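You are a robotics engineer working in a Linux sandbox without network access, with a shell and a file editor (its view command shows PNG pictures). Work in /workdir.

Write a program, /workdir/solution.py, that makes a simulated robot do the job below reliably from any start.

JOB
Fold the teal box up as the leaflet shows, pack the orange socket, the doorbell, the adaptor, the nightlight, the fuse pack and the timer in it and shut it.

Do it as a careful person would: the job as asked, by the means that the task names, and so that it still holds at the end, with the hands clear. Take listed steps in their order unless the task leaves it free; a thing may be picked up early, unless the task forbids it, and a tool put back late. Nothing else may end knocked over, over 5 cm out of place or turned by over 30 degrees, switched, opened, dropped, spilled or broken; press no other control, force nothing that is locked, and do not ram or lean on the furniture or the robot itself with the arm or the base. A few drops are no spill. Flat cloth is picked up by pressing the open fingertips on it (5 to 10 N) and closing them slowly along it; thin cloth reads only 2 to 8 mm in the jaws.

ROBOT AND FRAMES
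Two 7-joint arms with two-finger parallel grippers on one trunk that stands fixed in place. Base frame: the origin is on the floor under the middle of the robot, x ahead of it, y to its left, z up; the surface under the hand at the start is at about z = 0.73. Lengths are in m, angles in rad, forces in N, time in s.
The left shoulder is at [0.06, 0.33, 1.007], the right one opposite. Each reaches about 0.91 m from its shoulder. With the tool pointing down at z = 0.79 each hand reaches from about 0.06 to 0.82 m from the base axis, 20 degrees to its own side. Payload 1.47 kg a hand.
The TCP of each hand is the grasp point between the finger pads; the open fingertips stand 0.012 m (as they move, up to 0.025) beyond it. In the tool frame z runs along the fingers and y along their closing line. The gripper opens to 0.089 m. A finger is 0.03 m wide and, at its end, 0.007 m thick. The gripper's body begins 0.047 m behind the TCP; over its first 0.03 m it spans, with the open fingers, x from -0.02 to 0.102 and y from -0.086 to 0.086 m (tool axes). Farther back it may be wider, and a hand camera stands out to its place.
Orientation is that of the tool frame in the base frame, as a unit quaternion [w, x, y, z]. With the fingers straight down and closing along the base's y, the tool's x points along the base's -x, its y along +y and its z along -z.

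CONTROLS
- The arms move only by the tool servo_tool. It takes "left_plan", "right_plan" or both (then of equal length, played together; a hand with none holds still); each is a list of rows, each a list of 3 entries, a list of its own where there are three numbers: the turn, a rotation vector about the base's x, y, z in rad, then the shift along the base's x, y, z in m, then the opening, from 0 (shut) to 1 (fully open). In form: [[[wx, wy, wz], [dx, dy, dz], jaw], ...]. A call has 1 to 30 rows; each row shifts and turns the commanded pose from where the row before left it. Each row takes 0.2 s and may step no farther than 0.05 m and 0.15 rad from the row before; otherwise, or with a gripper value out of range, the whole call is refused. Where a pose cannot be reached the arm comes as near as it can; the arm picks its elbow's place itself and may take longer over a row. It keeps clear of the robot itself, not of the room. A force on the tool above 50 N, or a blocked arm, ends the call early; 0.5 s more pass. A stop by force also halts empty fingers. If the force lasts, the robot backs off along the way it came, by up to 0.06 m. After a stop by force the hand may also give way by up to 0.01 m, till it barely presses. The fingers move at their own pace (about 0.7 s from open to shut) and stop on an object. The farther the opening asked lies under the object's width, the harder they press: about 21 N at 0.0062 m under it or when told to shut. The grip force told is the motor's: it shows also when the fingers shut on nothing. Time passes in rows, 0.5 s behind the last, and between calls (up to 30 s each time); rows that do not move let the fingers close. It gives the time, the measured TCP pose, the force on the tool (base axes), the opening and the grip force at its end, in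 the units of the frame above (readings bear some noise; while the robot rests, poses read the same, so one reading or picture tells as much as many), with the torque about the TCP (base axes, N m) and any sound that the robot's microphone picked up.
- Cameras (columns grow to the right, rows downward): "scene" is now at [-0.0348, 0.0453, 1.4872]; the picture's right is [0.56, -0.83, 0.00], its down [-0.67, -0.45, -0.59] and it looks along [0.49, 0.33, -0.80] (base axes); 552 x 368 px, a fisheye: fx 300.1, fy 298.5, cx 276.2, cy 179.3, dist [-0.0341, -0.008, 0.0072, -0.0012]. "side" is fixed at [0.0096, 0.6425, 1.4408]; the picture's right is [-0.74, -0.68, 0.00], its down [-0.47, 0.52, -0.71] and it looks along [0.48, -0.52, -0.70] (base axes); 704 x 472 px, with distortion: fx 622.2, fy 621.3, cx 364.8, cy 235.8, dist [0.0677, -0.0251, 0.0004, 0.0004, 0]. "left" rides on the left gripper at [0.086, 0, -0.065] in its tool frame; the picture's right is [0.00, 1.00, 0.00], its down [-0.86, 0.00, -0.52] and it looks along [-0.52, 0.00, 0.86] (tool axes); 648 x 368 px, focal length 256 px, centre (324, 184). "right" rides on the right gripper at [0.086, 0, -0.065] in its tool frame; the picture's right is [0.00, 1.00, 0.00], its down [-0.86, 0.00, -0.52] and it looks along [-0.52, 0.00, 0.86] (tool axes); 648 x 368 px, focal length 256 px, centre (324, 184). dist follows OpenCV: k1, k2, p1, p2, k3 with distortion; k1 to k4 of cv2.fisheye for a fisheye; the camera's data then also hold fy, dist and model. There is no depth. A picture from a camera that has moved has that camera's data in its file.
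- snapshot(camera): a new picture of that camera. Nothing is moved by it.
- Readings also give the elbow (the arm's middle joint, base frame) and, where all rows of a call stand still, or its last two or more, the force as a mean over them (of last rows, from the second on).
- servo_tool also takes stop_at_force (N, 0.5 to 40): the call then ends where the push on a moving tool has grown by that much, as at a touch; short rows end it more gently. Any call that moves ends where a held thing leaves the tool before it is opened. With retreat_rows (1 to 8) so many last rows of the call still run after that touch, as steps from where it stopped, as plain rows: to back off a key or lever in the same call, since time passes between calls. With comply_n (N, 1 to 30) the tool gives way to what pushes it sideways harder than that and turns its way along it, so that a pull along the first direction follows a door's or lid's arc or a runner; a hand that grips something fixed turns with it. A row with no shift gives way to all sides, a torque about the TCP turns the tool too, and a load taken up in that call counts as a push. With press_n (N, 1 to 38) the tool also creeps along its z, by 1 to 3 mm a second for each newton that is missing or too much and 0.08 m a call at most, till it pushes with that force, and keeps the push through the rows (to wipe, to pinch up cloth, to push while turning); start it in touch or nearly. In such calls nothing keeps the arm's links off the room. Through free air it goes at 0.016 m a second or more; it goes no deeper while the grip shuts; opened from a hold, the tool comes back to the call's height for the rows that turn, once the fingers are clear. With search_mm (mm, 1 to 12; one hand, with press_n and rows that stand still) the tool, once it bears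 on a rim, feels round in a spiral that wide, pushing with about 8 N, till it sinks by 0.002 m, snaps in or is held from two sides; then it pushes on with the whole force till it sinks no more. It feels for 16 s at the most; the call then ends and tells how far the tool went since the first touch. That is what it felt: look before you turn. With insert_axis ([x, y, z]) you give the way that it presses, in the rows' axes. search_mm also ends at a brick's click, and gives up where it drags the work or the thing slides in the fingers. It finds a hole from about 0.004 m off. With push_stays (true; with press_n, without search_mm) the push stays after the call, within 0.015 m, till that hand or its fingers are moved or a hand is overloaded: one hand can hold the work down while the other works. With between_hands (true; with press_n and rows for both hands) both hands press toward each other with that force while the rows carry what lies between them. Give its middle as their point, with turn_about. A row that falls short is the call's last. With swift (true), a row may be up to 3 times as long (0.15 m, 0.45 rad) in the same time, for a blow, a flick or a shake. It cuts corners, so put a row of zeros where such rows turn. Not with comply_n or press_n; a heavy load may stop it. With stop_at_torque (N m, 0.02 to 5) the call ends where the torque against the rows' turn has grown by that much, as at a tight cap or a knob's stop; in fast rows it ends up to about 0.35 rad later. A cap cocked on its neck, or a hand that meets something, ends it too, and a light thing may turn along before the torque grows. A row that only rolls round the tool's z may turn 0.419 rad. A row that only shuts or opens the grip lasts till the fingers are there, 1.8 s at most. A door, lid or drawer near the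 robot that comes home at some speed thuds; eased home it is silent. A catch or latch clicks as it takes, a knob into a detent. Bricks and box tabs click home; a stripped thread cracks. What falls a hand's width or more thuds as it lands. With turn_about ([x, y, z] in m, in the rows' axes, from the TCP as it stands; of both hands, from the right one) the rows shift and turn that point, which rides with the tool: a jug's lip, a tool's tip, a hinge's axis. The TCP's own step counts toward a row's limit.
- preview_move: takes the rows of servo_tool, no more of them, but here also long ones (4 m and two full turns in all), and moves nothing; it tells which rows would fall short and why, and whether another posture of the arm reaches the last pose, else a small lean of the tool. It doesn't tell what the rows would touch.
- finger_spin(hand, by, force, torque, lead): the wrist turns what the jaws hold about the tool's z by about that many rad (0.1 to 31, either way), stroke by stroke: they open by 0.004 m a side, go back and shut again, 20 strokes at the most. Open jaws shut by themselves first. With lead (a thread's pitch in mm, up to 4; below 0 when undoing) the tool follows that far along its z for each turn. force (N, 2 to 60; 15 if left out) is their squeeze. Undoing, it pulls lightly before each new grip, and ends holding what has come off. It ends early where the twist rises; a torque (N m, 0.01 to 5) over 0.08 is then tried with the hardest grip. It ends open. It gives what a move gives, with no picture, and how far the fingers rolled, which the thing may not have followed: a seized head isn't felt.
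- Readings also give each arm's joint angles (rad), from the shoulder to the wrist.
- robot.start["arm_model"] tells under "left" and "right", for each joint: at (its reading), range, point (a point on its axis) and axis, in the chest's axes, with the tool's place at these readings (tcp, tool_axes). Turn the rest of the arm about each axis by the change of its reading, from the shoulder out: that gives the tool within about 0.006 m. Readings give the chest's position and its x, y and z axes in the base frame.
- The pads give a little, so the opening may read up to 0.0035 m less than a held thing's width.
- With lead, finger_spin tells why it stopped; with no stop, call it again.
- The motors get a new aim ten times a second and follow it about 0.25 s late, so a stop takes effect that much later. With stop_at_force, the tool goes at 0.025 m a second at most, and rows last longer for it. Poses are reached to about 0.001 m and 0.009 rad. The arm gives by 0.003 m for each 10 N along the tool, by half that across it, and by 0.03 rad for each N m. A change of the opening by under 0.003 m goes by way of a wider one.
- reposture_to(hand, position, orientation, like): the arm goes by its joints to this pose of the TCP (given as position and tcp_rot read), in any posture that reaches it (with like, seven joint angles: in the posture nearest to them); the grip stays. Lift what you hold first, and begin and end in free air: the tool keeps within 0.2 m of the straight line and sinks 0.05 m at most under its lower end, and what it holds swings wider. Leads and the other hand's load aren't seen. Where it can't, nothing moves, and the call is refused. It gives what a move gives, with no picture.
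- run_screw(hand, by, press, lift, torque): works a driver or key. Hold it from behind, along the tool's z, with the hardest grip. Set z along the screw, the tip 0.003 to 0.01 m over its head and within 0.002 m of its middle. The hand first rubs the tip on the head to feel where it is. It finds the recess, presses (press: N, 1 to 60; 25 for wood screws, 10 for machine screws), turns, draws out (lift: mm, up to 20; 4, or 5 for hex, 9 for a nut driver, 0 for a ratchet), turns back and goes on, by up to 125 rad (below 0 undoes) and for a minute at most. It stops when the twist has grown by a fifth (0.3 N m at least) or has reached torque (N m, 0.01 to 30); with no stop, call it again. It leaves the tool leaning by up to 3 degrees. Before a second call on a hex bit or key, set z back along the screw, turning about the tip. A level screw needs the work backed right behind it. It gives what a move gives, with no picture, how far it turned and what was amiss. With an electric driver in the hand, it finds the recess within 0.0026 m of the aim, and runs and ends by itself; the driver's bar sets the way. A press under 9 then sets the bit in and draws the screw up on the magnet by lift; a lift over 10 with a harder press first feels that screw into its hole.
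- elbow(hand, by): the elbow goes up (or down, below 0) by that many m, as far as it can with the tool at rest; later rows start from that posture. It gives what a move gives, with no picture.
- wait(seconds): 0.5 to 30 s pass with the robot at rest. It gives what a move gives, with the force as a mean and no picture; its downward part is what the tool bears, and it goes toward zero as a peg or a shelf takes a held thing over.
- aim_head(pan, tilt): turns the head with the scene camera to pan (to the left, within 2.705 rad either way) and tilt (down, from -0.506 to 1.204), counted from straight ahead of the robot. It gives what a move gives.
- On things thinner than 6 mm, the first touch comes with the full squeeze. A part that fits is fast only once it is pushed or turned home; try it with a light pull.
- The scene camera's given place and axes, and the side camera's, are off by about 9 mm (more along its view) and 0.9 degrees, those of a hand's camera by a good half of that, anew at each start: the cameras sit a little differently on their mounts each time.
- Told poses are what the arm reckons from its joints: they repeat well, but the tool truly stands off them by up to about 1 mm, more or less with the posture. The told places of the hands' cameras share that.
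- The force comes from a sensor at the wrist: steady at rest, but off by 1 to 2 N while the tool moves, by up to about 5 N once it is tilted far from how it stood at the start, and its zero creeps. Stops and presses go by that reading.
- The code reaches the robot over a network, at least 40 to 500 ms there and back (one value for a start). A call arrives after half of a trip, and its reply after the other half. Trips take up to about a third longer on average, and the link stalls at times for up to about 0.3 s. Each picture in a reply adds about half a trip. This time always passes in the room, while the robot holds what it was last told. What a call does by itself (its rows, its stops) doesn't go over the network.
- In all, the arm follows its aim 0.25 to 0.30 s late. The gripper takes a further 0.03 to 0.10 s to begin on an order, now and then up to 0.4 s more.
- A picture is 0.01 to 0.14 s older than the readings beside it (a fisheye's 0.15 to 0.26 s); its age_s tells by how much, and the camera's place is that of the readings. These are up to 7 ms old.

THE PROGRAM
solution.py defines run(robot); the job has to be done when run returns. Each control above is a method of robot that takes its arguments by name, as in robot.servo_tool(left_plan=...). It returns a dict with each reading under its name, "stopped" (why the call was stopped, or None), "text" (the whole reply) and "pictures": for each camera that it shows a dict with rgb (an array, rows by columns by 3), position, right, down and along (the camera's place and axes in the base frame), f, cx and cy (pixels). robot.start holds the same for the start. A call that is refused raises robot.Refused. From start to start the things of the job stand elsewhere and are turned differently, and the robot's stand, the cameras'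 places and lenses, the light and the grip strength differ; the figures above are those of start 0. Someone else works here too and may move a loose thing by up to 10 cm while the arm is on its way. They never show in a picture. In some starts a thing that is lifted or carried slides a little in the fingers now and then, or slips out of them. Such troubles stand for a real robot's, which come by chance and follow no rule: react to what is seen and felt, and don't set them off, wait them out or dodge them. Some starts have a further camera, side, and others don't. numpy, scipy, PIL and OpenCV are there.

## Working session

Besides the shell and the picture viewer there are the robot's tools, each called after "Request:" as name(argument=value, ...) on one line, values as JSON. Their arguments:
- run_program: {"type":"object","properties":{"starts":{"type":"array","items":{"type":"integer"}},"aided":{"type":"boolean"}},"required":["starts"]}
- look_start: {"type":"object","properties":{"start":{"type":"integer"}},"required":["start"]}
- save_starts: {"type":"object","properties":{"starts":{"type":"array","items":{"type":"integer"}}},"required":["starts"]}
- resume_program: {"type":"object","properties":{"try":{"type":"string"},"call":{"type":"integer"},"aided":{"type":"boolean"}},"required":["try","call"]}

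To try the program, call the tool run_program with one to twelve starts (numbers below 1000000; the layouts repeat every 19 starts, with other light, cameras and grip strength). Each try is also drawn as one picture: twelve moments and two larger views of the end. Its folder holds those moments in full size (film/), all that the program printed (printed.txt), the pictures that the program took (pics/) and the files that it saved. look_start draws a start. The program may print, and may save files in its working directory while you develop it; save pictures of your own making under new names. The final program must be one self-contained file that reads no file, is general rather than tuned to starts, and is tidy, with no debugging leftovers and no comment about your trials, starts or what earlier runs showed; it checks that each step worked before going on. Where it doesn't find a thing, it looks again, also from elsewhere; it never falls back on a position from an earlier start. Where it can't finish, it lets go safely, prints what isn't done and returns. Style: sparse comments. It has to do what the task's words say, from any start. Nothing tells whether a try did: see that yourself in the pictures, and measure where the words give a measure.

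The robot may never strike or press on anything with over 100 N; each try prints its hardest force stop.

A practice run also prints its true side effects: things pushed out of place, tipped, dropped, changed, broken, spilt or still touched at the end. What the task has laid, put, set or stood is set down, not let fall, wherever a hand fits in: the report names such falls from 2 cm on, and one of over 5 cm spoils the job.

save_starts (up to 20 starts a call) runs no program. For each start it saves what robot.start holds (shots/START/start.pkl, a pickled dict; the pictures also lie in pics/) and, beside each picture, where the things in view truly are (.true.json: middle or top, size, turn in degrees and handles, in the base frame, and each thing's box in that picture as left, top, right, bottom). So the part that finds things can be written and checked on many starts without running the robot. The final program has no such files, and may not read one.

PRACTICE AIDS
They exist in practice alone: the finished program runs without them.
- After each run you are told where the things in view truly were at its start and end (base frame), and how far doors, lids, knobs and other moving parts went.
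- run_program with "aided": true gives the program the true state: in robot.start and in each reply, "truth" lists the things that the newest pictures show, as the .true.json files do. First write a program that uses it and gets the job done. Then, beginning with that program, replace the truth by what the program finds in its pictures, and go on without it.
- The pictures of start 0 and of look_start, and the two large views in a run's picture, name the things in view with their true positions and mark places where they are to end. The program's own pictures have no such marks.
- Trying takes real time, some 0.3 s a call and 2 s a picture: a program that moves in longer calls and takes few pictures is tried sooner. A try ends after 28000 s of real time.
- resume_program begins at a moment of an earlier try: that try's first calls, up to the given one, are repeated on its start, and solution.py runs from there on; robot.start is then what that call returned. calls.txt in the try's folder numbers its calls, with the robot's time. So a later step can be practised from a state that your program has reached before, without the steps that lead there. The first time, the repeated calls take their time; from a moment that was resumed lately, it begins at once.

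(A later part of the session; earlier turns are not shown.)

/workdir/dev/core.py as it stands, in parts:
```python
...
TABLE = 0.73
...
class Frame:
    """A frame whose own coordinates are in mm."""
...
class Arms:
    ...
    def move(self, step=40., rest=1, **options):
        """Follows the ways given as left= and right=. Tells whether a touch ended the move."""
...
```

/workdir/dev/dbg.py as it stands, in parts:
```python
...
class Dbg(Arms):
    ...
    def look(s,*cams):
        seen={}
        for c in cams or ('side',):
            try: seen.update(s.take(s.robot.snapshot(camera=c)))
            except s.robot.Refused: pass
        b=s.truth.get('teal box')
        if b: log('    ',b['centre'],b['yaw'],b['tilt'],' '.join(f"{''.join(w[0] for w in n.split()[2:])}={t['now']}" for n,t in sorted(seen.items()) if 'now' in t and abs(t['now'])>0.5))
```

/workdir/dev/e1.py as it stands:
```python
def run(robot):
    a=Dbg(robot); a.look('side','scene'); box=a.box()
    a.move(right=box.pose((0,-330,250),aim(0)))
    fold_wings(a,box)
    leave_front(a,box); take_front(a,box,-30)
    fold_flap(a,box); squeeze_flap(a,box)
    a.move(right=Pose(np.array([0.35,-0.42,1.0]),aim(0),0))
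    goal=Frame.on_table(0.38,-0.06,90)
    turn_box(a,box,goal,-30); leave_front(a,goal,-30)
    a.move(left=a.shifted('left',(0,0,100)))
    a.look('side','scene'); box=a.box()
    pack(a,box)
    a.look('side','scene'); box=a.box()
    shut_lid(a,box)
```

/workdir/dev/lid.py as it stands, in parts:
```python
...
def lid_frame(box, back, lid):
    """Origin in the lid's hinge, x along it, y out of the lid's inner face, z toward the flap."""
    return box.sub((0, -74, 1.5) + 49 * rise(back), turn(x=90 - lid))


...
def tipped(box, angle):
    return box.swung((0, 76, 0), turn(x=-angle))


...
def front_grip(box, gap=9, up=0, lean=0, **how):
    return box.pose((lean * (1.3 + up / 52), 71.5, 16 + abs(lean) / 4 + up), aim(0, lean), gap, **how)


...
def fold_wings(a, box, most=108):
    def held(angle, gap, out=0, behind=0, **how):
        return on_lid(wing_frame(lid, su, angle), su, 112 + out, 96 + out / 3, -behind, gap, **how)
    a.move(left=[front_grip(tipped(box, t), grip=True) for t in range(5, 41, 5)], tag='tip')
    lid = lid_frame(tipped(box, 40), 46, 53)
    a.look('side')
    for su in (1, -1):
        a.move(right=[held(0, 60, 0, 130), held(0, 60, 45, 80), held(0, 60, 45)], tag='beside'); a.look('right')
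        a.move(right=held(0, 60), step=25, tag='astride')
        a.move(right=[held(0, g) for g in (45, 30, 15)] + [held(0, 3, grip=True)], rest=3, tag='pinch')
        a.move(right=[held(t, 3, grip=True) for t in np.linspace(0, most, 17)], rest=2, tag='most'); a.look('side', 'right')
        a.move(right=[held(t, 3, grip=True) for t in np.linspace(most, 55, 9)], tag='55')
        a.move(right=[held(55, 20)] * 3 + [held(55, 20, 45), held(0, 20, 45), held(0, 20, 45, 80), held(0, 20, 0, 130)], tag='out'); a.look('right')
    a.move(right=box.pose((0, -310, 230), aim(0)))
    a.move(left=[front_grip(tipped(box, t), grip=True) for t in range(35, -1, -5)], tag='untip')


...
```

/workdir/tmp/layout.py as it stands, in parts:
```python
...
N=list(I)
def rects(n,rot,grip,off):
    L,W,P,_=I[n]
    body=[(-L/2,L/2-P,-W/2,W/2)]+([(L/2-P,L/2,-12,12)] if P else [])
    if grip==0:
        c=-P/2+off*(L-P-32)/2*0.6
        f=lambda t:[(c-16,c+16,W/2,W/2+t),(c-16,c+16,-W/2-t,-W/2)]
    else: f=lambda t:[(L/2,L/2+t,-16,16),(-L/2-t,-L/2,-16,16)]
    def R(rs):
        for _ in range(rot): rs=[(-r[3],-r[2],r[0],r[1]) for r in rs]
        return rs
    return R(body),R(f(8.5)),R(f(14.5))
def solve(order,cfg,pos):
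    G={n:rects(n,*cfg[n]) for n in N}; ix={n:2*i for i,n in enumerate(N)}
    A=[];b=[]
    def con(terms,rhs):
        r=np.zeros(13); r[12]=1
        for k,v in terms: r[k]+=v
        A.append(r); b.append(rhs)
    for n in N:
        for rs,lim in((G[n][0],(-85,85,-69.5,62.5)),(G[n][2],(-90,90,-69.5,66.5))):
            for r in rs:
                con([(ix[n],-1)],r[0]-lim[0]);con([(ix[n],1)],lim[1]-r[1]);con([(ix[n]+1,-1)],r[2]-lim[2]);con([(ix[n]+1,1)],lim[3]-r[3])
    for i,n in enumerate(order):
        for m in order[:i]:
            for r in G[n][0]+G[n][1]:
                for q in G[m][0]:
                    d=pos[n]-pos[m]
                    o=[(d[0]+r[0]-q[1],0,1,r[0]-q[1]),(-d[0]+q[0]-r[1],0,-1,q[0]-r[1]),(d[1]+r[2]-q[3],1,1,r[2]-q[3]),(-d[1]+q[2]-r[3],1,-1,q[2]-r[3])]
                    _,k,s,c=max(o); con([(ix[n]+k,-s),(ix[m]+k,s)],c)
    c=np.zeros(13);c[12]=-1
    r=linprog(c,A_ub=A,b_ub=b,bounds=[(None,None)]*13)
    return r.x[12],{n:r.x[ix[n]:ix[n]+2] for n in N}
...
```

View /workdir/tmp/plan0.png

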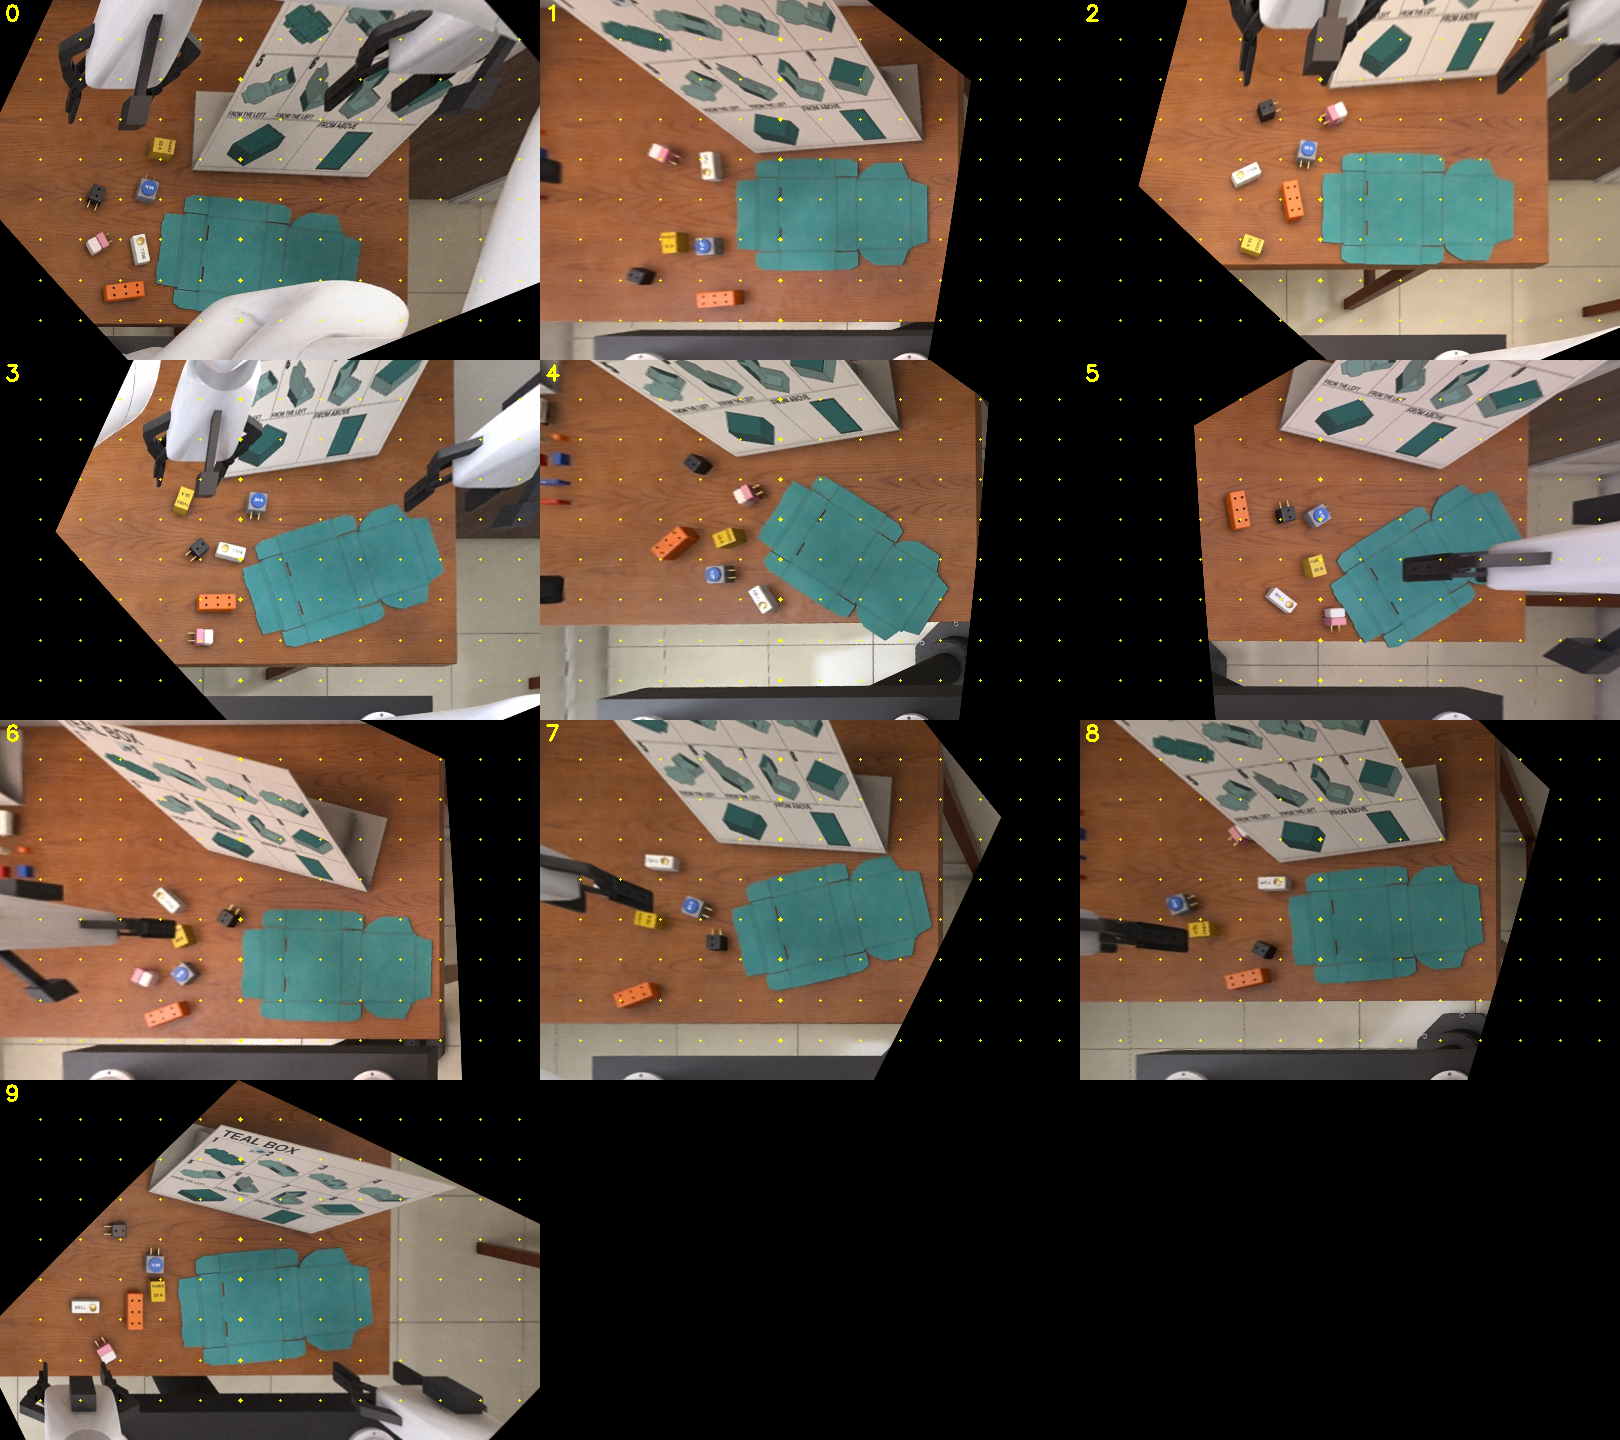

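View /workdir/tmp/plan1.png

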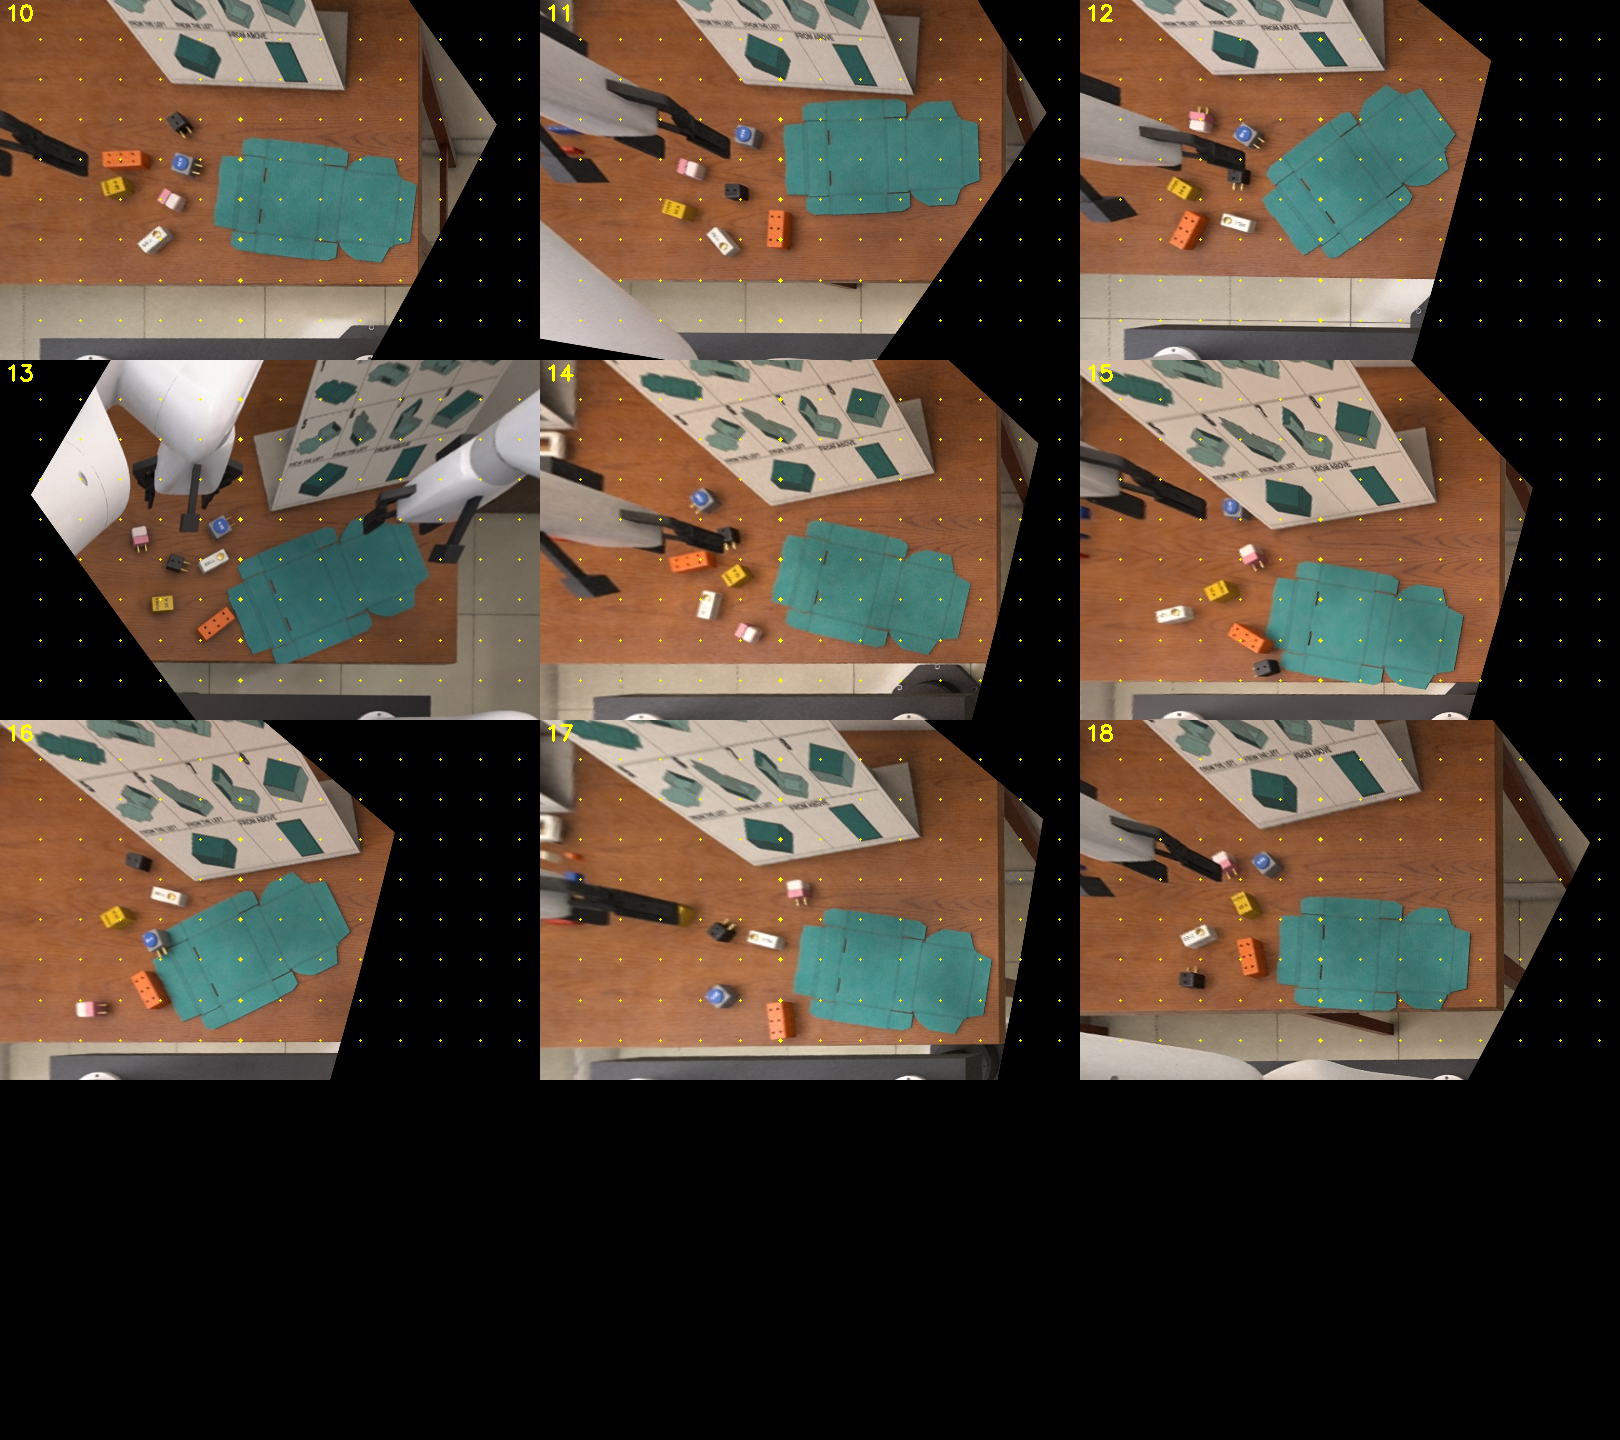

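```bash
cd /workdir
python3 - <<'E'
s=open('dev/lid.py').read()
s=s.replace('''    lid = lid_frame(tipped(box, 40), 46, 53)
    a.look('side')
    for su in (1, -1):
''','''    for su in (1, -1):
        shown = tipped(Frame((0.40 - 0.04 * su, -0.05, TABLE + 0.02), np.eye(3)), 40)
        lid = lid_frame(shown, 46, 53)
        a.move(left=front_grip(shown, grip=True), step=15); a.look('side')
''').replace('''    a.move(left=[front_grip(tipped(box, t), grip=True) for t in range(35, -1, -5)], tag='untip')''','''    a.move(left=[front_grip(tipped(box, t), grip=True) for t in range(40, -1, -5)], step=15, tag='untip')''')
open('dev/lid.py','w').write(s)
E
dev/mk dev/lid.py dev/e1.py
```

```text
(no output)
```

Request:
resume_program(try="025_start9", call=174, aided=true)

```text
start 9: the program ran to its end; ended at 720 s after 164 calls; force stops 0; side effects: none; picture: runs/035_start9/film.png
truly, at the start (base frame, m): teal box middle [0.422, -0.035, 0.731], turned -175.0 degrees; orange socket middle [0.419, 0.262, 0.74], turned -180.0 degrees; teal box inside top [0.422, -0.037, 0.733], turned -175.0 degrees; doorbell middle [0.429, 0.384, 0.74], turned -91.0 degrees; adaptor middle [0.618, 0.311, 0.74], turned -179.0 degrees; nightlight middle [0.321, 0.336, 0.74], turned 120.0 degrees; fuse pack middle [0.469, 0.206, 0.74], turned -88.0 degrees; timer middle [0.543, 0.212, 0.74], turned 88.0 degrees; teal box left side middle [0.538, -0.025, 0.731], turned to 0.0 degrees (shut 90.0, open 0.0); teal box front wall middle [0.413, 0.063, 0.731], turned to -0.0 degrees (shut 90.0, open 0.0); teal box back wall middle [0.431, -0.133, 0.731], turned to -0.0 degrees (shut 90.0, open 0.0); teal box left front ear middle [0.529, 0.075, 0.731],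 turned to -0.0 degrees (shut 90.0, open 0.0); teal box left back ear middle [0.546, -0.122, 0.731], turned to 0.0 degrees (shut 90.0, open 0.0); teal box wall top middle [0.411, 0.091, 0.731], turned to -0.0 degrees (shut 90.0, open 0.0); teal box inner wall middle [0.408, 0.118, 0.731], turned to -0.0 degrees (shut 90.0, open 0.0); teal box right side middle [0.306, -0.045, 0.731], turned to 0.0 degrees (shut 90.0, open 0.0)
truly, at the end (base frame, m): teal box middle [0.379, -0.062, 0.731], turned -90.0 degrees; orange socket middle [0.397, -0.059, 0.743], turned 1.0 degrees; teal box inside top [0.381, -0.062, 0.733], turned -90.0 degrees; doorbell middle [0.334, -0.08, 0.743], turned 91.0 degrees; adaptor middle [0.373, -0.115, 0.743], turned -179.0 degrees; nightlight middle [0.413, -0.007, 0.743], turned 1.0 degrees; fuse pack middle [0.419, -0.112, 0.743], turned -89.0 degrees; timer middle [0.632, 0.21, 0.74], turned 88.0 degrees; teal box left side middle [0.379, 0.03, 0.756], turned to 89.2 degrees (shut 90.0, open 0.0); teal box right side middle [0.38, -0.153, 0.756], turned to 91.6 degrees (shut 90.0, open 0.0); teal box left front ear middle [0.308, 0.0, 0.756], turned to 89.6 degrees (shut 90.0, open 0.0); teal box left back ear middle [0.449, 0.003, 0.756], turned to 91.7 degrees (shut 90.0, open 0.0); teal box right back ear middle [0.449, -0.125, 0.755], turned to 93.3 degrees (shut 90.0, open 0.0); teal box wall top middle [0.308, -0.062, 0.781], turned to 82.4 degrees (shut 90.0, open 0.0); teal box inner wall middle [0.312, -0.062, 0.757], turned to 96.7 degrees (shut 90.0, open 0.0); teal box front wall middle [0.305, -0.062, 0.756], turned to 89.5 degrees (shut 90.0, open 0.0)
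truly, parts that move: teal box left side turns from 90 (shut) to 0 (open) degrees: 0 at the start, 0 to 89.4 on the way, 89.2 at the end; teal box front wall turns from 90 (shut) to 0 (open) degrees: -0 at the start, -0 to 90.4 on the way, 89.5 at the end; teal box back wall turns from 90 (shut) to 0 (open) degrees: -0 at the start, -0 to 48.3 on the way, 6.7 at the end; teal box left front ear turns from 90 (shut) to 0 (open) degrees: -0 at the start, -0 to 89.8 on the way, 89.6 at the end; teal box left back ear turns from 90 (shut) to 0 (open) degrees: 0 at the start, 0 to 97.1 on the way, 91.7 at the end; teal box wall top turns from 90 (shut) to 0 (open) degrees: -0 at the start, -0 to 82.6 on the way, 82.4 at the end; teal box inner wall turns from 90 (shut) to 0 (open) degrees: -0 at the start, -0 to 98.2 on the way, 96.7 at the end; teal box right side turns from 90 (shut) to 0 (open) degrees: 0 at the start, 0 to 91.6 on the way, 91.6 at the end
```

```bash
cd /workdir; dev/L 300
```

```text
 [0.421, -0.032, 0.732] -174.0 0 fw=89.6 iw=98.1 lfe=89.6 ls=89.4 l=6.8 lf=1.2 rs=89.6 wt=82.4
[420.4] |r [-0.3 -330.5 274.8] e[-0.3 -0.5 0.5] F[0.5 -0.2 -0.6] gap 0.0
[422.9] tip |l [-1. 98.7 34.3] e[-1. -0.1 0.1] F[-1.1 1.2 3.8] gap 9.6
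[424.6] |l [-52.6 86.3 53.6] e[-0.3 -0.5 -0.6] F[-0.3 0. -0.7] gap 9.6
 [0.36, -0.032, 0.797] 180.0 39 fw=89.6 iw=98.1 lbe=97.1 lfe=89.6 ls=89.4 rbe=98.7 rs=89.6 wt=82.4
[427.3] beside |r [97. -62.5 297.1] e[-0.1 0.5 0.3] F[-0.1 0.2 -0.9] gap 60.3
 [0.36, -0.032, 0.797] 180.0 39 fw=89.6 iw=98.1 lbe=97.1 ls=89.4 rbe=98.7 rs=89.6 wt=82.4
[428.9] astride |r [52. -59.5 282.5] e[-0.3 -0.4 0.7] F[-0.2 0.1 -0.8] gap 60.3
[431.7] pinch |r [53.6 -59.3 286.1] e[0.1 -0.3 0.8] F[-0. -0.1 -0.3] gap 2.7
[440.1] most |r [13.4 -22.4 284.2] e[0.1 0.5 0.6] F[1.3 -0.4 0.5] gap 3.3
 [0.359, -0.033, 0.797] 180.0 39 fw=89.6 iw=98.1 llw=107.8 ls=89.4 l=4.7 lf=1.2 rs=89.6 wt=82.3
[444.7] 55 |r [41.8 -30.2 284.3] e[-0.4 0.2 0.4] F[0.3 -0.4 0.3] gap 2.7
[449.6] out |r [39.1 -187.3 292.6] e[-1. 0.8 0. ] F[-0.4 0. -0.9] gap 20.1
 [0.36, -0.032, 0.797] 180.0 40 fw=89.6 iw=98.1 lbe=97.1 llw=55.1 ls=89.4 rbe=98.7 rs=89.6 wt=82.3
[451.9] |l [25.8 78.4 53.4] e[-1.5 0.1 -0.8] F[-0.3 0. -0.6] gap 9.6
 [0.439, -0.032, 0.797] 180.0 40 fw=89.6 iw=98.1 ls=89.4 l=5.0 lf=1.1 rbe=98.7 rs=89.5 wt=82.3
[460.1] beside |r [-151. -36.1 297.6] e[-1.2 1. 0.8] F[0.4 -0.5 0.1] gap 60.0
 [0.44, -0.032, 0.798] 180.0 40 fw=89.6 iw=98.1 lbe=97.0 ls=89.4 rbe=98.7 rs=89.5 wt=82.3
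[461.6] astride |r [-105.9 -42. 282.7] e[-0.7 0.6 0.9] F[0.4 -0.4 0.2] gap 60.0
[464.2] pinch |r [-107.1 -41.3 286.3] e[-0.7 0.9 1. ] F[0. -0.7 1. ] gap 2.7
[472.6] most |r [-60.2 -14.4 284.6] e[-0.6 0.9 1. ] F[0.4 -0.2 0.1] gap 3.3
 [0.439, -0.032, 0.798] 180.0 40 fw=89.6 iw=98.1 ls=89.3 l=5.6 lf=1.1 rlw=107.4 rs=89.5 wt=82.3
[477.3] 55 |r [-89.8 -15.5 284.7] e[-0.4 1.1 0.8] F[0.7 -0.3 0.2] gap 2.7
[482.3] out |r [-120.4 -170.1 293.2] e[-0.3 1.2 0.6] F[0.7 0.2 0.4] gap 20.1
 [0.44, -0.032, 0.798] 180.0 40 fw=89.6 iw=98.1 lbe=97.0 ls=89.3 rbe=98.6 rlw=54.9 rs=89.5 wt=82.3
[488.3] |r [1.6 -308.6 255.7] e[1.6 1.4 1.4] F[0.3 -0.1 0.1] gap 0.0
[491.4] untip |l [-0.7 70.3 42.4] e[-0.7 -1.2 1.6] F[-0.8 0.9 5.1] gap 9.6
[494.3] |l [-1.3 71.3 90. ] e[-1.3 -0.2 -0.2] F[-0.2 0.7 0.3] gap 35.7
[496.6] |l [-78. 70.9 89.3] e[-1.1 -0.6 0.1] F[-0.1 0.5 0.1] gap 39.6
[499.5] front |l [-52.5 71.4 45. ] e[-1.1 -0.1 0. ] F[-0.3 0.5 0.3] gap 9.6
[502.0] |r [1.3 -214.2 168.3] e[1.3 1.3 1.6] F[-0.2 0.2 -0.4] gap 60.3
[504.7] pinch |r [1.3 -216.7 171.4] e[1.3 1.1 1.8] F[-0.1 0. -0.6] gap 3.3
[510.4] roll |r [1.4 -176.9 140.2] e[1.4 1.4 1.5] F[0.8 -0.8 1.2] gap 3.3
 [0.421, -0.032, 0.732] -174.0 0 fw=89.6 iw=97.9 llw=55.0 l=7.7 lf=115.4 rlw=54.9 rs=89.5 wt=82.6
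[513.5] |r [1.7 -192. 169.3] e[1.7 1.2 1.5] F[0.7 -1.1 1. ] gap 3.3
[516.1] |r [1. -173.4 225.8] e[1. 1.1 1.7] F[0.3 0.1 -0.1] gap 39.9
 [0.421, -0.031, 0.732] -174.0 0 fw=89.6 iw=97.9 ls=89.3 l=6.6 lf=60.3 rbe=98.6 rs=89.4 wt=82.6
[519.8] over |r [1. -224.6 191.2] e[1. 2.2 0.9] F[0.1 0.1 -0.3] gap 36.0
[522.7] 150 |r [3.1 -196.2 154.2] e[3.1 -3.3 6.3] F[-2.2 -8.1 10.2] gap 26.7
 [0.421, -0.027, 0.731] -173.0 0 fw=90.4 iw=97.9 lfe=89.8 llw=55.0 l=56.5 lf=55.4 rs=89.4 wt=82.6
[526.7] shut |r [0.3 -178.2 124.4] e[0.3 0.1 -0.4] F[0.9 -1.9 2. ] gap 30.0
 [0.421, -0.029, 0.732] -174.0 0 fw=90.0 iw=97.9 lfe=89.6 l=48.5 lf=112.0 rlw=54.9 rs=89.4 wt=82.6
[545.2] open |r [-0.2 -156. 135.8] e[-0.2 0.4 -0.9] F[-0. -0.2 -0.4] gap 62.4
[546.9] out |r [0.1 -230.7 216.9] e[0.1 0.5 -1. ] F[0. 0. -0.6] gap 70.5
 [0.421, -0.03, 0.732] -174.0 0 fw=89.8 iw=97.9 lfe=89.6 ls=89.2 lf=67.2 rbe=98.5 rs=89.4 wt=82.6
[549.4] |r [-111. -378.6 269.7] e[0.2 -0.1 -0.3] F[0.2 -0.1 -0.3] gap 0.0
[557.4] turn |l [-121.4 -65.8 45.2] e[-1.3 1.5 0.2] F[-0. 0.5 0.5] gap 9.6
[559.9] |l [-124.1 -93.6 94.1] e[-0.9 2. -0.4] F[0.3 0.9 0. ] gap 35.7
[561.4] |l [-123.8 -94. 194.9] e[-0.6 1.6 0.4] F[-0.1 0.7 0.1] gap 35.7
 [0.377, -0.057, 0.731] -89.0 0 fw=89.5 iw=96.7 lbe=96.7 lfe=89.6 ls=89.2 rbe=98.5 rs=89.4 wt=82.4
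[568.5] adaptor 86 |l [356.5 -246.4 70.2] e[1.7 1. -1.4] F[0.4 -0.4 0. ] gap 50.4
 [0.377, -0.057, 0.731] -89.0 0 bw=6.4 lbe=96.7 llw=55.0 ls=89.2 l=23.6 lf=67.1 rs=89.4
[570.1] |l [356. -246.2 30.1] e[1.2 1.1 -1.5] F[0.4 0.5 0.2] gap 50.4
[571.6] grip |l [356.1 -246. 32.2] e[1.3 1.4 -1.2] F[0.8 -0. 0. ] gap 33.9
[573.7] lift |l [356.3 -246.2 101.8] e[1.5 1.2 -1.6] F[0.6 0.5 -0.2] gap 33.9
 [0.377, -0.057, 0.731] -89.0 0 lbe=96.7 llw=55.0 ls=89.2 l=23.6 lf=67.1 rbe=98.5 rs=89.4
[577.4] over |l [-60.9 7.6 104.6] e[1.1 2.1 -1.8] F[0.8 0.5 -0.1] gap 33.9
[578.9] |l [-60.7 6.5 59.6] e[1.3 1. -1.8] F[0.4 0.4 -0.2] gap 33.9
[581.0] down |l [-60.3 6.9 33.5] e[0. 0. 0.] F[0.8 0.2 0.7] gap 33.9 || touch
[582.9] |l [-60.3 6.9 33.6] e[0. 0. 0.1] F[0.7 0.5 0.3] gap 38.1
[585.0] up |l [-60.3 7. 153.1] e[0. 0.1 -0.4] F[0.6 0.6 0.2] gap 38.1
 [0.377, -0.057, 0.731] -89.0 0 bw=6.4 fw=89.5 iw=96.7 lbe=96.7 lfe=89.6 rbe=98.5 rs=89.4 wt=82.4
adaptor [-53.9 6.9 13. ] -179.0
[589.3] doorbell 123 |l [440.6 -58.6 63.2] e[0.6 1.1 0.3] F[0.8 0.4 0.3] gap 83.7
 [0.377, -0.057, 0.731] -89.0 0 lbe=96.7 lfe=89.6 llw=55.0 ls=89.2 rbe=98.5 rlw=54.8 rs=89.4 wt=82.4
[591.0] |l [440.3 -58.4 23. ] e[0.3 1.3 0.1] F[0.6 0.2 0. ] gap 83.7
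[592.5] grip |l [440. -58.3 28. ] e[0. 1.4 0.1] F[0.5 0.2 -0.3] gap 68.1
[594.7] lift |l [440.3 -59.1 98.8] e[0.3 0.6 0.9] F[0.7 0.5 -0.1] gap 68.1
 [0.377, -0.057, 0.731] -89.0 0 lbe=96.7 lfe=89.6 llw=55.0 ls=89.2 rbe=98.5 rlw=54.8 rs=89.4 wt=82.4
[600.2] over |l [-17.6 44. 100.3] e[1.4 0.5 -0.6] F[0.3 0.1 0. ] gap 68.1
[601.7] |l [-17.7 43.3 55.6] e[1.3 -0.2 -0.3] F[0.6 0.3 0.1] gap 68.1
[603.8] down |l [-17.8 44.1 29.2] e[0. 0. 0.] F[0.4 0.3 0.8] gap 68.1 || touch
[605.1] |l [-17.7 44. 29.1] e[0.1 -0.1 -0.1] F[0.6 0.3 0.2] gap 72.0
[607.1] up |l [-17.5 44.1 149.7] e[0.3 -0. 0.5] F[0.6 0.4 0.4] gap 72.0
 [0.377, -0.057, 0.731] -89.0 0 fw=89.5 iw=96.7 lbe=96.7 lfe=89.6 ls=89.2 rbe=98.5 rs=89.4 wt=82.4
doorbell [-18.2 45.3 13. ] 91.0
[613.4] fuse pack 52 |l [260.1 -99.2 70.1] e[-1.3 0.4 -1.5] F[0.4 -0. 0.2] gap 50.1
 [0.377, -0.057, 0.731] -89.0 0 bw=6.4 lbe=96.7 lfe=89.6 llw=55.0 ls=89.2 l=23.6 lf=67.1 wt=82.4
[615.1] |l [260. -98.2 30.5] e[-1.4 1.4 -1.1] F[0.5 0.2 0.4] gap 50.1
[616.6] grip |l [260.2 -99.1 32.2] e[-1.2 0.5 -1.2] F[0.8 0.3 0.6] gap 33.9
[618.7] lift |l [260.4 -98.7 102. ] e[-1. 0.9 -1.4] F[0.6 0.3 -0.4] gap 33.9
 [0.377, -0.057, 0.731] -89.0 0 bw=6.4 lbe=96.7 lfe=89.6 llw=55.0 ls=89.2 l=23.6 lf=67.1 wt=82.4
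[621.7] over |l [-56. -42.3 105.1] e[-1.5 1.2 -1.3] F[0.7 0.5 -0.4] gap 33.9
[623.2] |l [-55.7 -42.8 59.6] e[-1.2 0.7 -1.8] F[0.7 0.1 -0.7] gap 33.9
[625.1] down |l [-55.5 -42.8 37.9] e[0. 0. 0.] F[0.3 0.1 0.4] gap 33.9 || touch
[626.8] |l [-55.5 -42.8 37.9] e[0. 0. 0.] F[0.4 0.4 -0.2] gap 38.1
[628.9] up |l [-55.9 -42.6 158.3] e[-0.4 0.2 0.4] F[0.7 -0.2 -0.3] gap 38.1
 [0.379, -0.062, 0.731] -90.0 0 bw=6.7 iw=96.7 lbe=96.7 rbe=93.3 rfe=89.6 rlw=54.8 rs=91.6 wt=82.4
fuse pack [-55.7 -41. 13. ] -89.0
[632.6] orange socket 131 |l [319. -34.2 71.1] e[0.3 0.4 -0. ] F[0.4 -0.2 0.1] gap 53.1
 [0.379, -0.062, 0.731] -90.0 0 bw=6.7 fw=89.5 iw=96.7 lbe=96.7 lfe=89.6 llw=55.0 ls=89.2 wt=82.4
[634.2] |l [318.2 -34.2 30.3] e[-0.5 0.4 -0.8] F[0.4 -0.2 0.6] gap 53.1
[635.7] grip |l [319. -34.2 32.5] e[0.3 0.4 -0.7] F[0.5 0.2 0.2] gap 37.2
[637.8] lift |l [318.7 -34.9 102.6] e[0.1 -0.3 -0.6] F[0.8 0.4 -0.7] gap 37.2
 [0.379, -0.062, 0.731] -90.0 0 bw=6.7 fw=89.5 iw=96.7 lbe=96.7 lfe=89.6 llw=55.0 ls=89.2 wt=82.4
[643.3] over |l [-2.5 -30.9 105.4] e[1. -0.4 -0.8] F[1.2 0.3 -0.5] gap 37.2
[644.8] |l [-2.1 -31. 60.1] e[1.4 -0.5 -1.1] F[0.5 0.3 -0.5] gap 37.2
[646.9] down |l [-2.6 -31. 33.8] e[0. 0. 0.] F[0.4 0.1 0.7] gap 37.2 || touch
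[648.4] |l [-2.6 -31. 33.8] e[0. 0. 0.] F[0.4 0.3 0.1] gap 41.1
[650.5] up |l [-2.1 -30.4 153.9] e[0.5 0.6 0.1] F[0.5 0.6 0. ] gap 41.1
 [0.379, -0.062, 0.731] -90.0 0 bw=6.7 fw=89.5 iw=96.7 lbe=96.7 ls=89.2 rbe=93.3 rs=91.6 wt=82.4
orange socket [-2.3 -20. 13. ] 1.0
[657.3] nightlight 46 |l [388.4 56.3 71.3] e[-1.1 -0.7 0. ] F[1. -0. 0.2] gap 51.9
 [0.379, -0.062, 0.731] -90.0 0 fw=89.5 iw=96.7 lbe=96.7 lfe=89.6 llw=55.0 ls=89.2 rs=91.6 wt=82.4
[659.5] |l [389. 56.1 31.5] e[-0.5 -0.9 0.2] F[0.6 0.2 0.3] gap 51.9
[660.9] grip |l [388.9 55.8 33.7] e[-0.6 -1.2 0.5] F[0.7 -0.3 0.2] gap 36.0
[663.0] lift |l [388.8 56.2 103.4] e[-0.7 -0.8 0.2] F[0.6 0.2 -0.1] gap 36.0
 [0.379, -0.062, 0.731] -90.0 0 lbe=96.7 lfe=89.6 llw=55.0 ls=89.2 rbe=93.3 rlw=54.8 rs=91.6 wt=82.4
[667.1] over |l [58.7 -34.4 106.2] e[-1.3 -1.4 -0. ] F[0.4 0.3 -0.3] gap 36.0
[668.6] |l [58.8 -34.3 61.3] e[-1.2 -1.3 0.1] F[0.5 0.1 -0.1] gap 36.0
[670.6] down |l [59. -34.7 36.6] e[0. 0. 0.] F[0.5 -0.1 1.3] gap 36.0 || touch
[672.1] |l [59. -34.8 36.7] e[-0. -0.1 0.1] F[0.8 -0.2 0.5] gap 40.5
[674.2] up |l [58.7 -34. 157. ] e[-0.3 0.7 0.4] F[1.1 0.4 0.2] gap 40.5
 [0.379, -0.062, 0.731] -90.0 0 bw=6.7 fw=89.5 iw=96.7 lbe=91.7 lfe=89.6 llw=55.0 ls=89.2 wt=82.4
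nightlight [49.4 -34.9 13. ] 1.0
[678.0] timer 41 |l [267.1 -163.7 69.4] e[0.7 -0. -0.4] F[0.6 0.1 0.3] gap 60.3
 [0.379, -0.062, 0.731] -90.0 0 bw=6.7 lbe=91.7 lfe=89.6 llw=55.0 ls=89.2 l=23.5 lf=67.1
[679.7] |l [266.6 -163.7 30.2] e[0.2 0. 0.4] F[0.6 0.2 -0.1] gap 60.3
[681.2] grip |l [266.5 -163.6 32.5] e[0.1 0.1 0.1] F[0.5 0.3 0.1] gap 0.0
[683.3] lift |l [266.7 -163.4 102.9] e[0.3 0.3 0.5] F[0.7 0.2 0.6] gap 0.0
 [0.379, -0.062, 0.731] -90.0 0 bw=6.7 lbe=91.7 lfe=89.6 llw=55.0 ls=89.2 l=23.5 lf=67.1
[686.6] over |l [57.9 19.4 106. ] e[0.9 -0.1 0.6] F[0.6 0.1 0.3] gap 0.0
[688.1] |l [58.1 19.5 60.6] e[1.1 -0. 0.2] F[0.7 0.1 0. ] gap 0.0
[690.1] down |l [57.4 19.4 31.6] e[0.4 -0.1 0.2] F[0.8 0.4 0.3] gap 0.0
[691.8] |l [57.5 19.4 31.7] e[0.5 -0.1 0.3] F[0.7 0.6 0.4] gap 48.0
[693.9] up |l [57.8 19.7 151.4] e[0.8 0.2 -0. ] F[0.6 0.1 0.1] gap 48.3
 [0.379, -0.062, 0.731] -90.0 0 fw=89.5 iw=96.7 lbe=91.7 lfe=89.6 ls=89.2 rbe=93.3 rs=91.6 wt=82.4
timer [262.5 -259.6 10. ] 88.0
 [0.379, -0.062, 0.731] -90.0 0 fw=89.5 iw=96.7 lbe=91.7 lfe=89.6 ls=89.2 rbe=93.3 rs=91.6 wt=82.4
[701.1] beside |l [148. -169.8 127.5] e[-0.7 1.3 0.4] F[0.9 -0.2 0.3] gap 0.0 |r [-150. -171.7 128.4] e[-1.3 -0.6 1.3] F[0.2 0. -0.2] gap 0.0
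 [0.379, -0.062, 0.731] -90.0 0 bw=6.7 lbe=91.7 llw=55.0 ls=89.2 l=23.5 lf=67.1 rbe=93.3 rlw=54.8
[705.4] wings |l [111.5 -152.3 141.4] e[-0.9 1.2 -0. ] F[0.6 0.4 0.6] gap 0.0 |r [-113.7 -154.3 142.2] e[-1.3 -0.8 0.8] F[-0. 0.3 -0.7] gap 0.0
 [0.379, -0.062, 0.731] -90.0 0 bw=6.7 lbe=91.7 llw=55.0 ls=89.2 l=23.5 lf=67.1 rbe=93.3 rlw=54.8
[708.1] e85 |l [111.9 -82.4 159.3] e[-0.5 0.9 0.6] F[0.6 -0.1 -0.1] gap 0.0 |r [-113.4 -83.4 159.8] e[-1. -0.1 1.1] F[-0.2 0.2 -0.6] gap 0.0
 [0.379, -0.062, 0.731] -90.0 0 bw=6.7 lbe=91.7 llw=55.0 ls=89.2 l=23.5 rbe=93.3 rlw=54.8 rs=91.6
[710.9] e120 |l [111.9 -12.7 137.4] e[-0.5 0.7 0.4] F[0.9 0.3 0.7] gap 0.0 |r [-113.2 -13.9 138. ] e[-0.8 -0.5 1. ] F[-0. 0.3 -0.5] gap 0.0
 [0.379, -0.062, 0.731] -90.0 0 fw=89.5 iw=96.7 lbe=91.7 llw=55.0 ls=89.2 rbe=93.3 rs=91.6 wt=82.4
[713.8] e133 |l [111.6 9.4 120.7] e[-0.8 1. 0.6] F[0.5 0.3 0.1] gap 0.0 |r [-113.4 7.8 121.7] e[-1. -0.6 1.6] F[0.2 0.1 -0.7] gap 0.0
 [0.379, -0.062, 0.731] -90.0 0 bw=6.7 fw=89.5 iw=96.7 lbe=91.7 ls=89.2 rbe=93.3 rs=91.6 wt=82.4
[716.7] e145 |l [111.4 20.9 101.6] e[-1. 0.9 0.4] F[0.3 -0.1 0.2] gap 0.0 |r [-113.3 19.6 102.7] e[-0.9 -0.4 1.5] F[0.2 0.4 -0.5] gap 0.0
 [0.379, -0.062, 0.731] -90.0 0 bw=6.7 fw=89.5 iw=96.7 lbe=91.7 ls=89.2 rbe=93.3 rs=91.6 wt=82.4
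[719.6] e158 |l [111.7 27. 79.3] e[-0.7 1. 0.6] F[0.6 0.3 0. ] gap 0.0 |r [-113.9 25.5 80.4] e[-1.5 -0.5 1.7] F[-0.1 0.1 -0.7] gap 0.0
 [0.379, -0.062, 0.731] -90.0 0 fw=89.5 iw=96.7 lbe=91.7 lfe=89.6 ls=89.2 rbe=93.3 rs=91.6 wt=82.4
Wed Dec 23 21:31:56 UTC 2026
```

```bash
cd /workdir
sed -i 's/R(f(8.5)),R(f(14.5))/R(f(12.5)),R(f(24.5))/; s/(-90,90,-69.5,66.5)/(-90,90,-71,66.5)/' tmp/layout.py; (python3 tmp/layout.py 1 & python3 tmp/layout.py 2; wait)
```

```text
(np.float64(2.0), [('bell', (2, 1, -1), [-3.0, 45.5]), ('socket', (3, 0, 1), [5.5, -22.5]), ('fuse', (0, 0, 0), [58.0, 21.0]), ('adaptor', (2, 0, -1), [56.0, -27.5]), ('timer', (0, 0, -1), [-52.0, 16.5]), ('night', (1, 0, -1), [-45.5, -37.5])])
(np.float64(2.0), [('adaptor', (1, 0, 1), [-2.0, 33.5]), ('timer', (0, 0, -1), [-52.0, 16.5]), ('socket', (0, 0, 1), [38.0, -14.0]), ('night', (3, 0, 0), [-41.5, -37.5]), ('bell', (0, 1, 0), [25.0, -52.5]), ('fuse', (3, 0, 1), [46.5, 35.5])])
```

```bash
cd /workdir; grep -n "51[0-9]\.\|52[0-9]\." runs/035_start9/calls.txt | head -20; ls runs/035_start9/pics | tr '\n' ' '
```

```text
213:213 510.4 s servo_tool
214:214 510.5 s snapshot
215:215 513.5 s servo_tool
216:216 516.1 s servo_tool
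217:217 516.3 s snapshot
218:218 516.5 s snapshot
219:219 519.8 s servo_tool
220:220 522.7 s servo_tool
221:221 522.8 s snapshot
222:222 525.6 s servo_tool
223:223 526.7 s servo_tool
224:224 526.9 s snapshot
225:225 527.1 s snapshot
210_side.json 210_side.png 211_side.json 211_side.png 212_scene.json 212_scene.png 216_side.json 216_side.png 218_right.json 218_right.png 223_side.json 223_side.png 224_right.json 224_right.png 228_right.json 228_right.png 230_side.json 230_side.png 233_right.json 233_right.png 239_side.json 239_side.png 240_right.json 240_right.png 243_right.json 243_right.png 253_right.json 253_right.png 256_right.json 256_right.png 257_side.json 257_side.png 261_right.json 261_right.png 264_right.json 264_right.png 265_side.json 265_side.png 269_right.json 269_right.png 270_side.json 270_side.png 277_side.json 277_side.png 278_scene.json 278_scene.png 280_left.json 280_left.png 284_left.json 284_left.png 290_left.json 290_left.png 292_left.json 292_left.png 297_left.json 297_left.png 303_left.json 303_left.png 305_left.json 305_left.png 309_left.json 309_left.png 316_left.json 316_left.png 318_left.json 318_left.png 322_left.json 322_left.png 328_left.json 328_left.png 330_left.json 330_left.png 335_left.json 335_left.png 341_left.json 341_left.png 343_left.json 343_left.png 347_left.json 347_left.png 353_left.json 353_left.png 354_side.json 354_side.png 356_scene.json 356_scene.png 358_left.json 358_left.png 359_right.json 359_right.png 360_side.json 360_side.png 362_left.json 362_left.png 363_right.json 363_right.png 365_left.json 365_left.png 366_right.json 366_right.png 367_side.json 367_side.png 369_left.json 369_left.png 370_right.json 370_right.png 371_side.json 371_side.png 373_left.json 373_left.png 374_right.json 374_right.png 375_side.json 375_side.png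 377_left.json 377_left.png 378_right.json 378_right.png 379_side.json 379_side.png 381_left.json 381_left.png 382_right.json 382_right.png 383_side.json 383_side.png 
```

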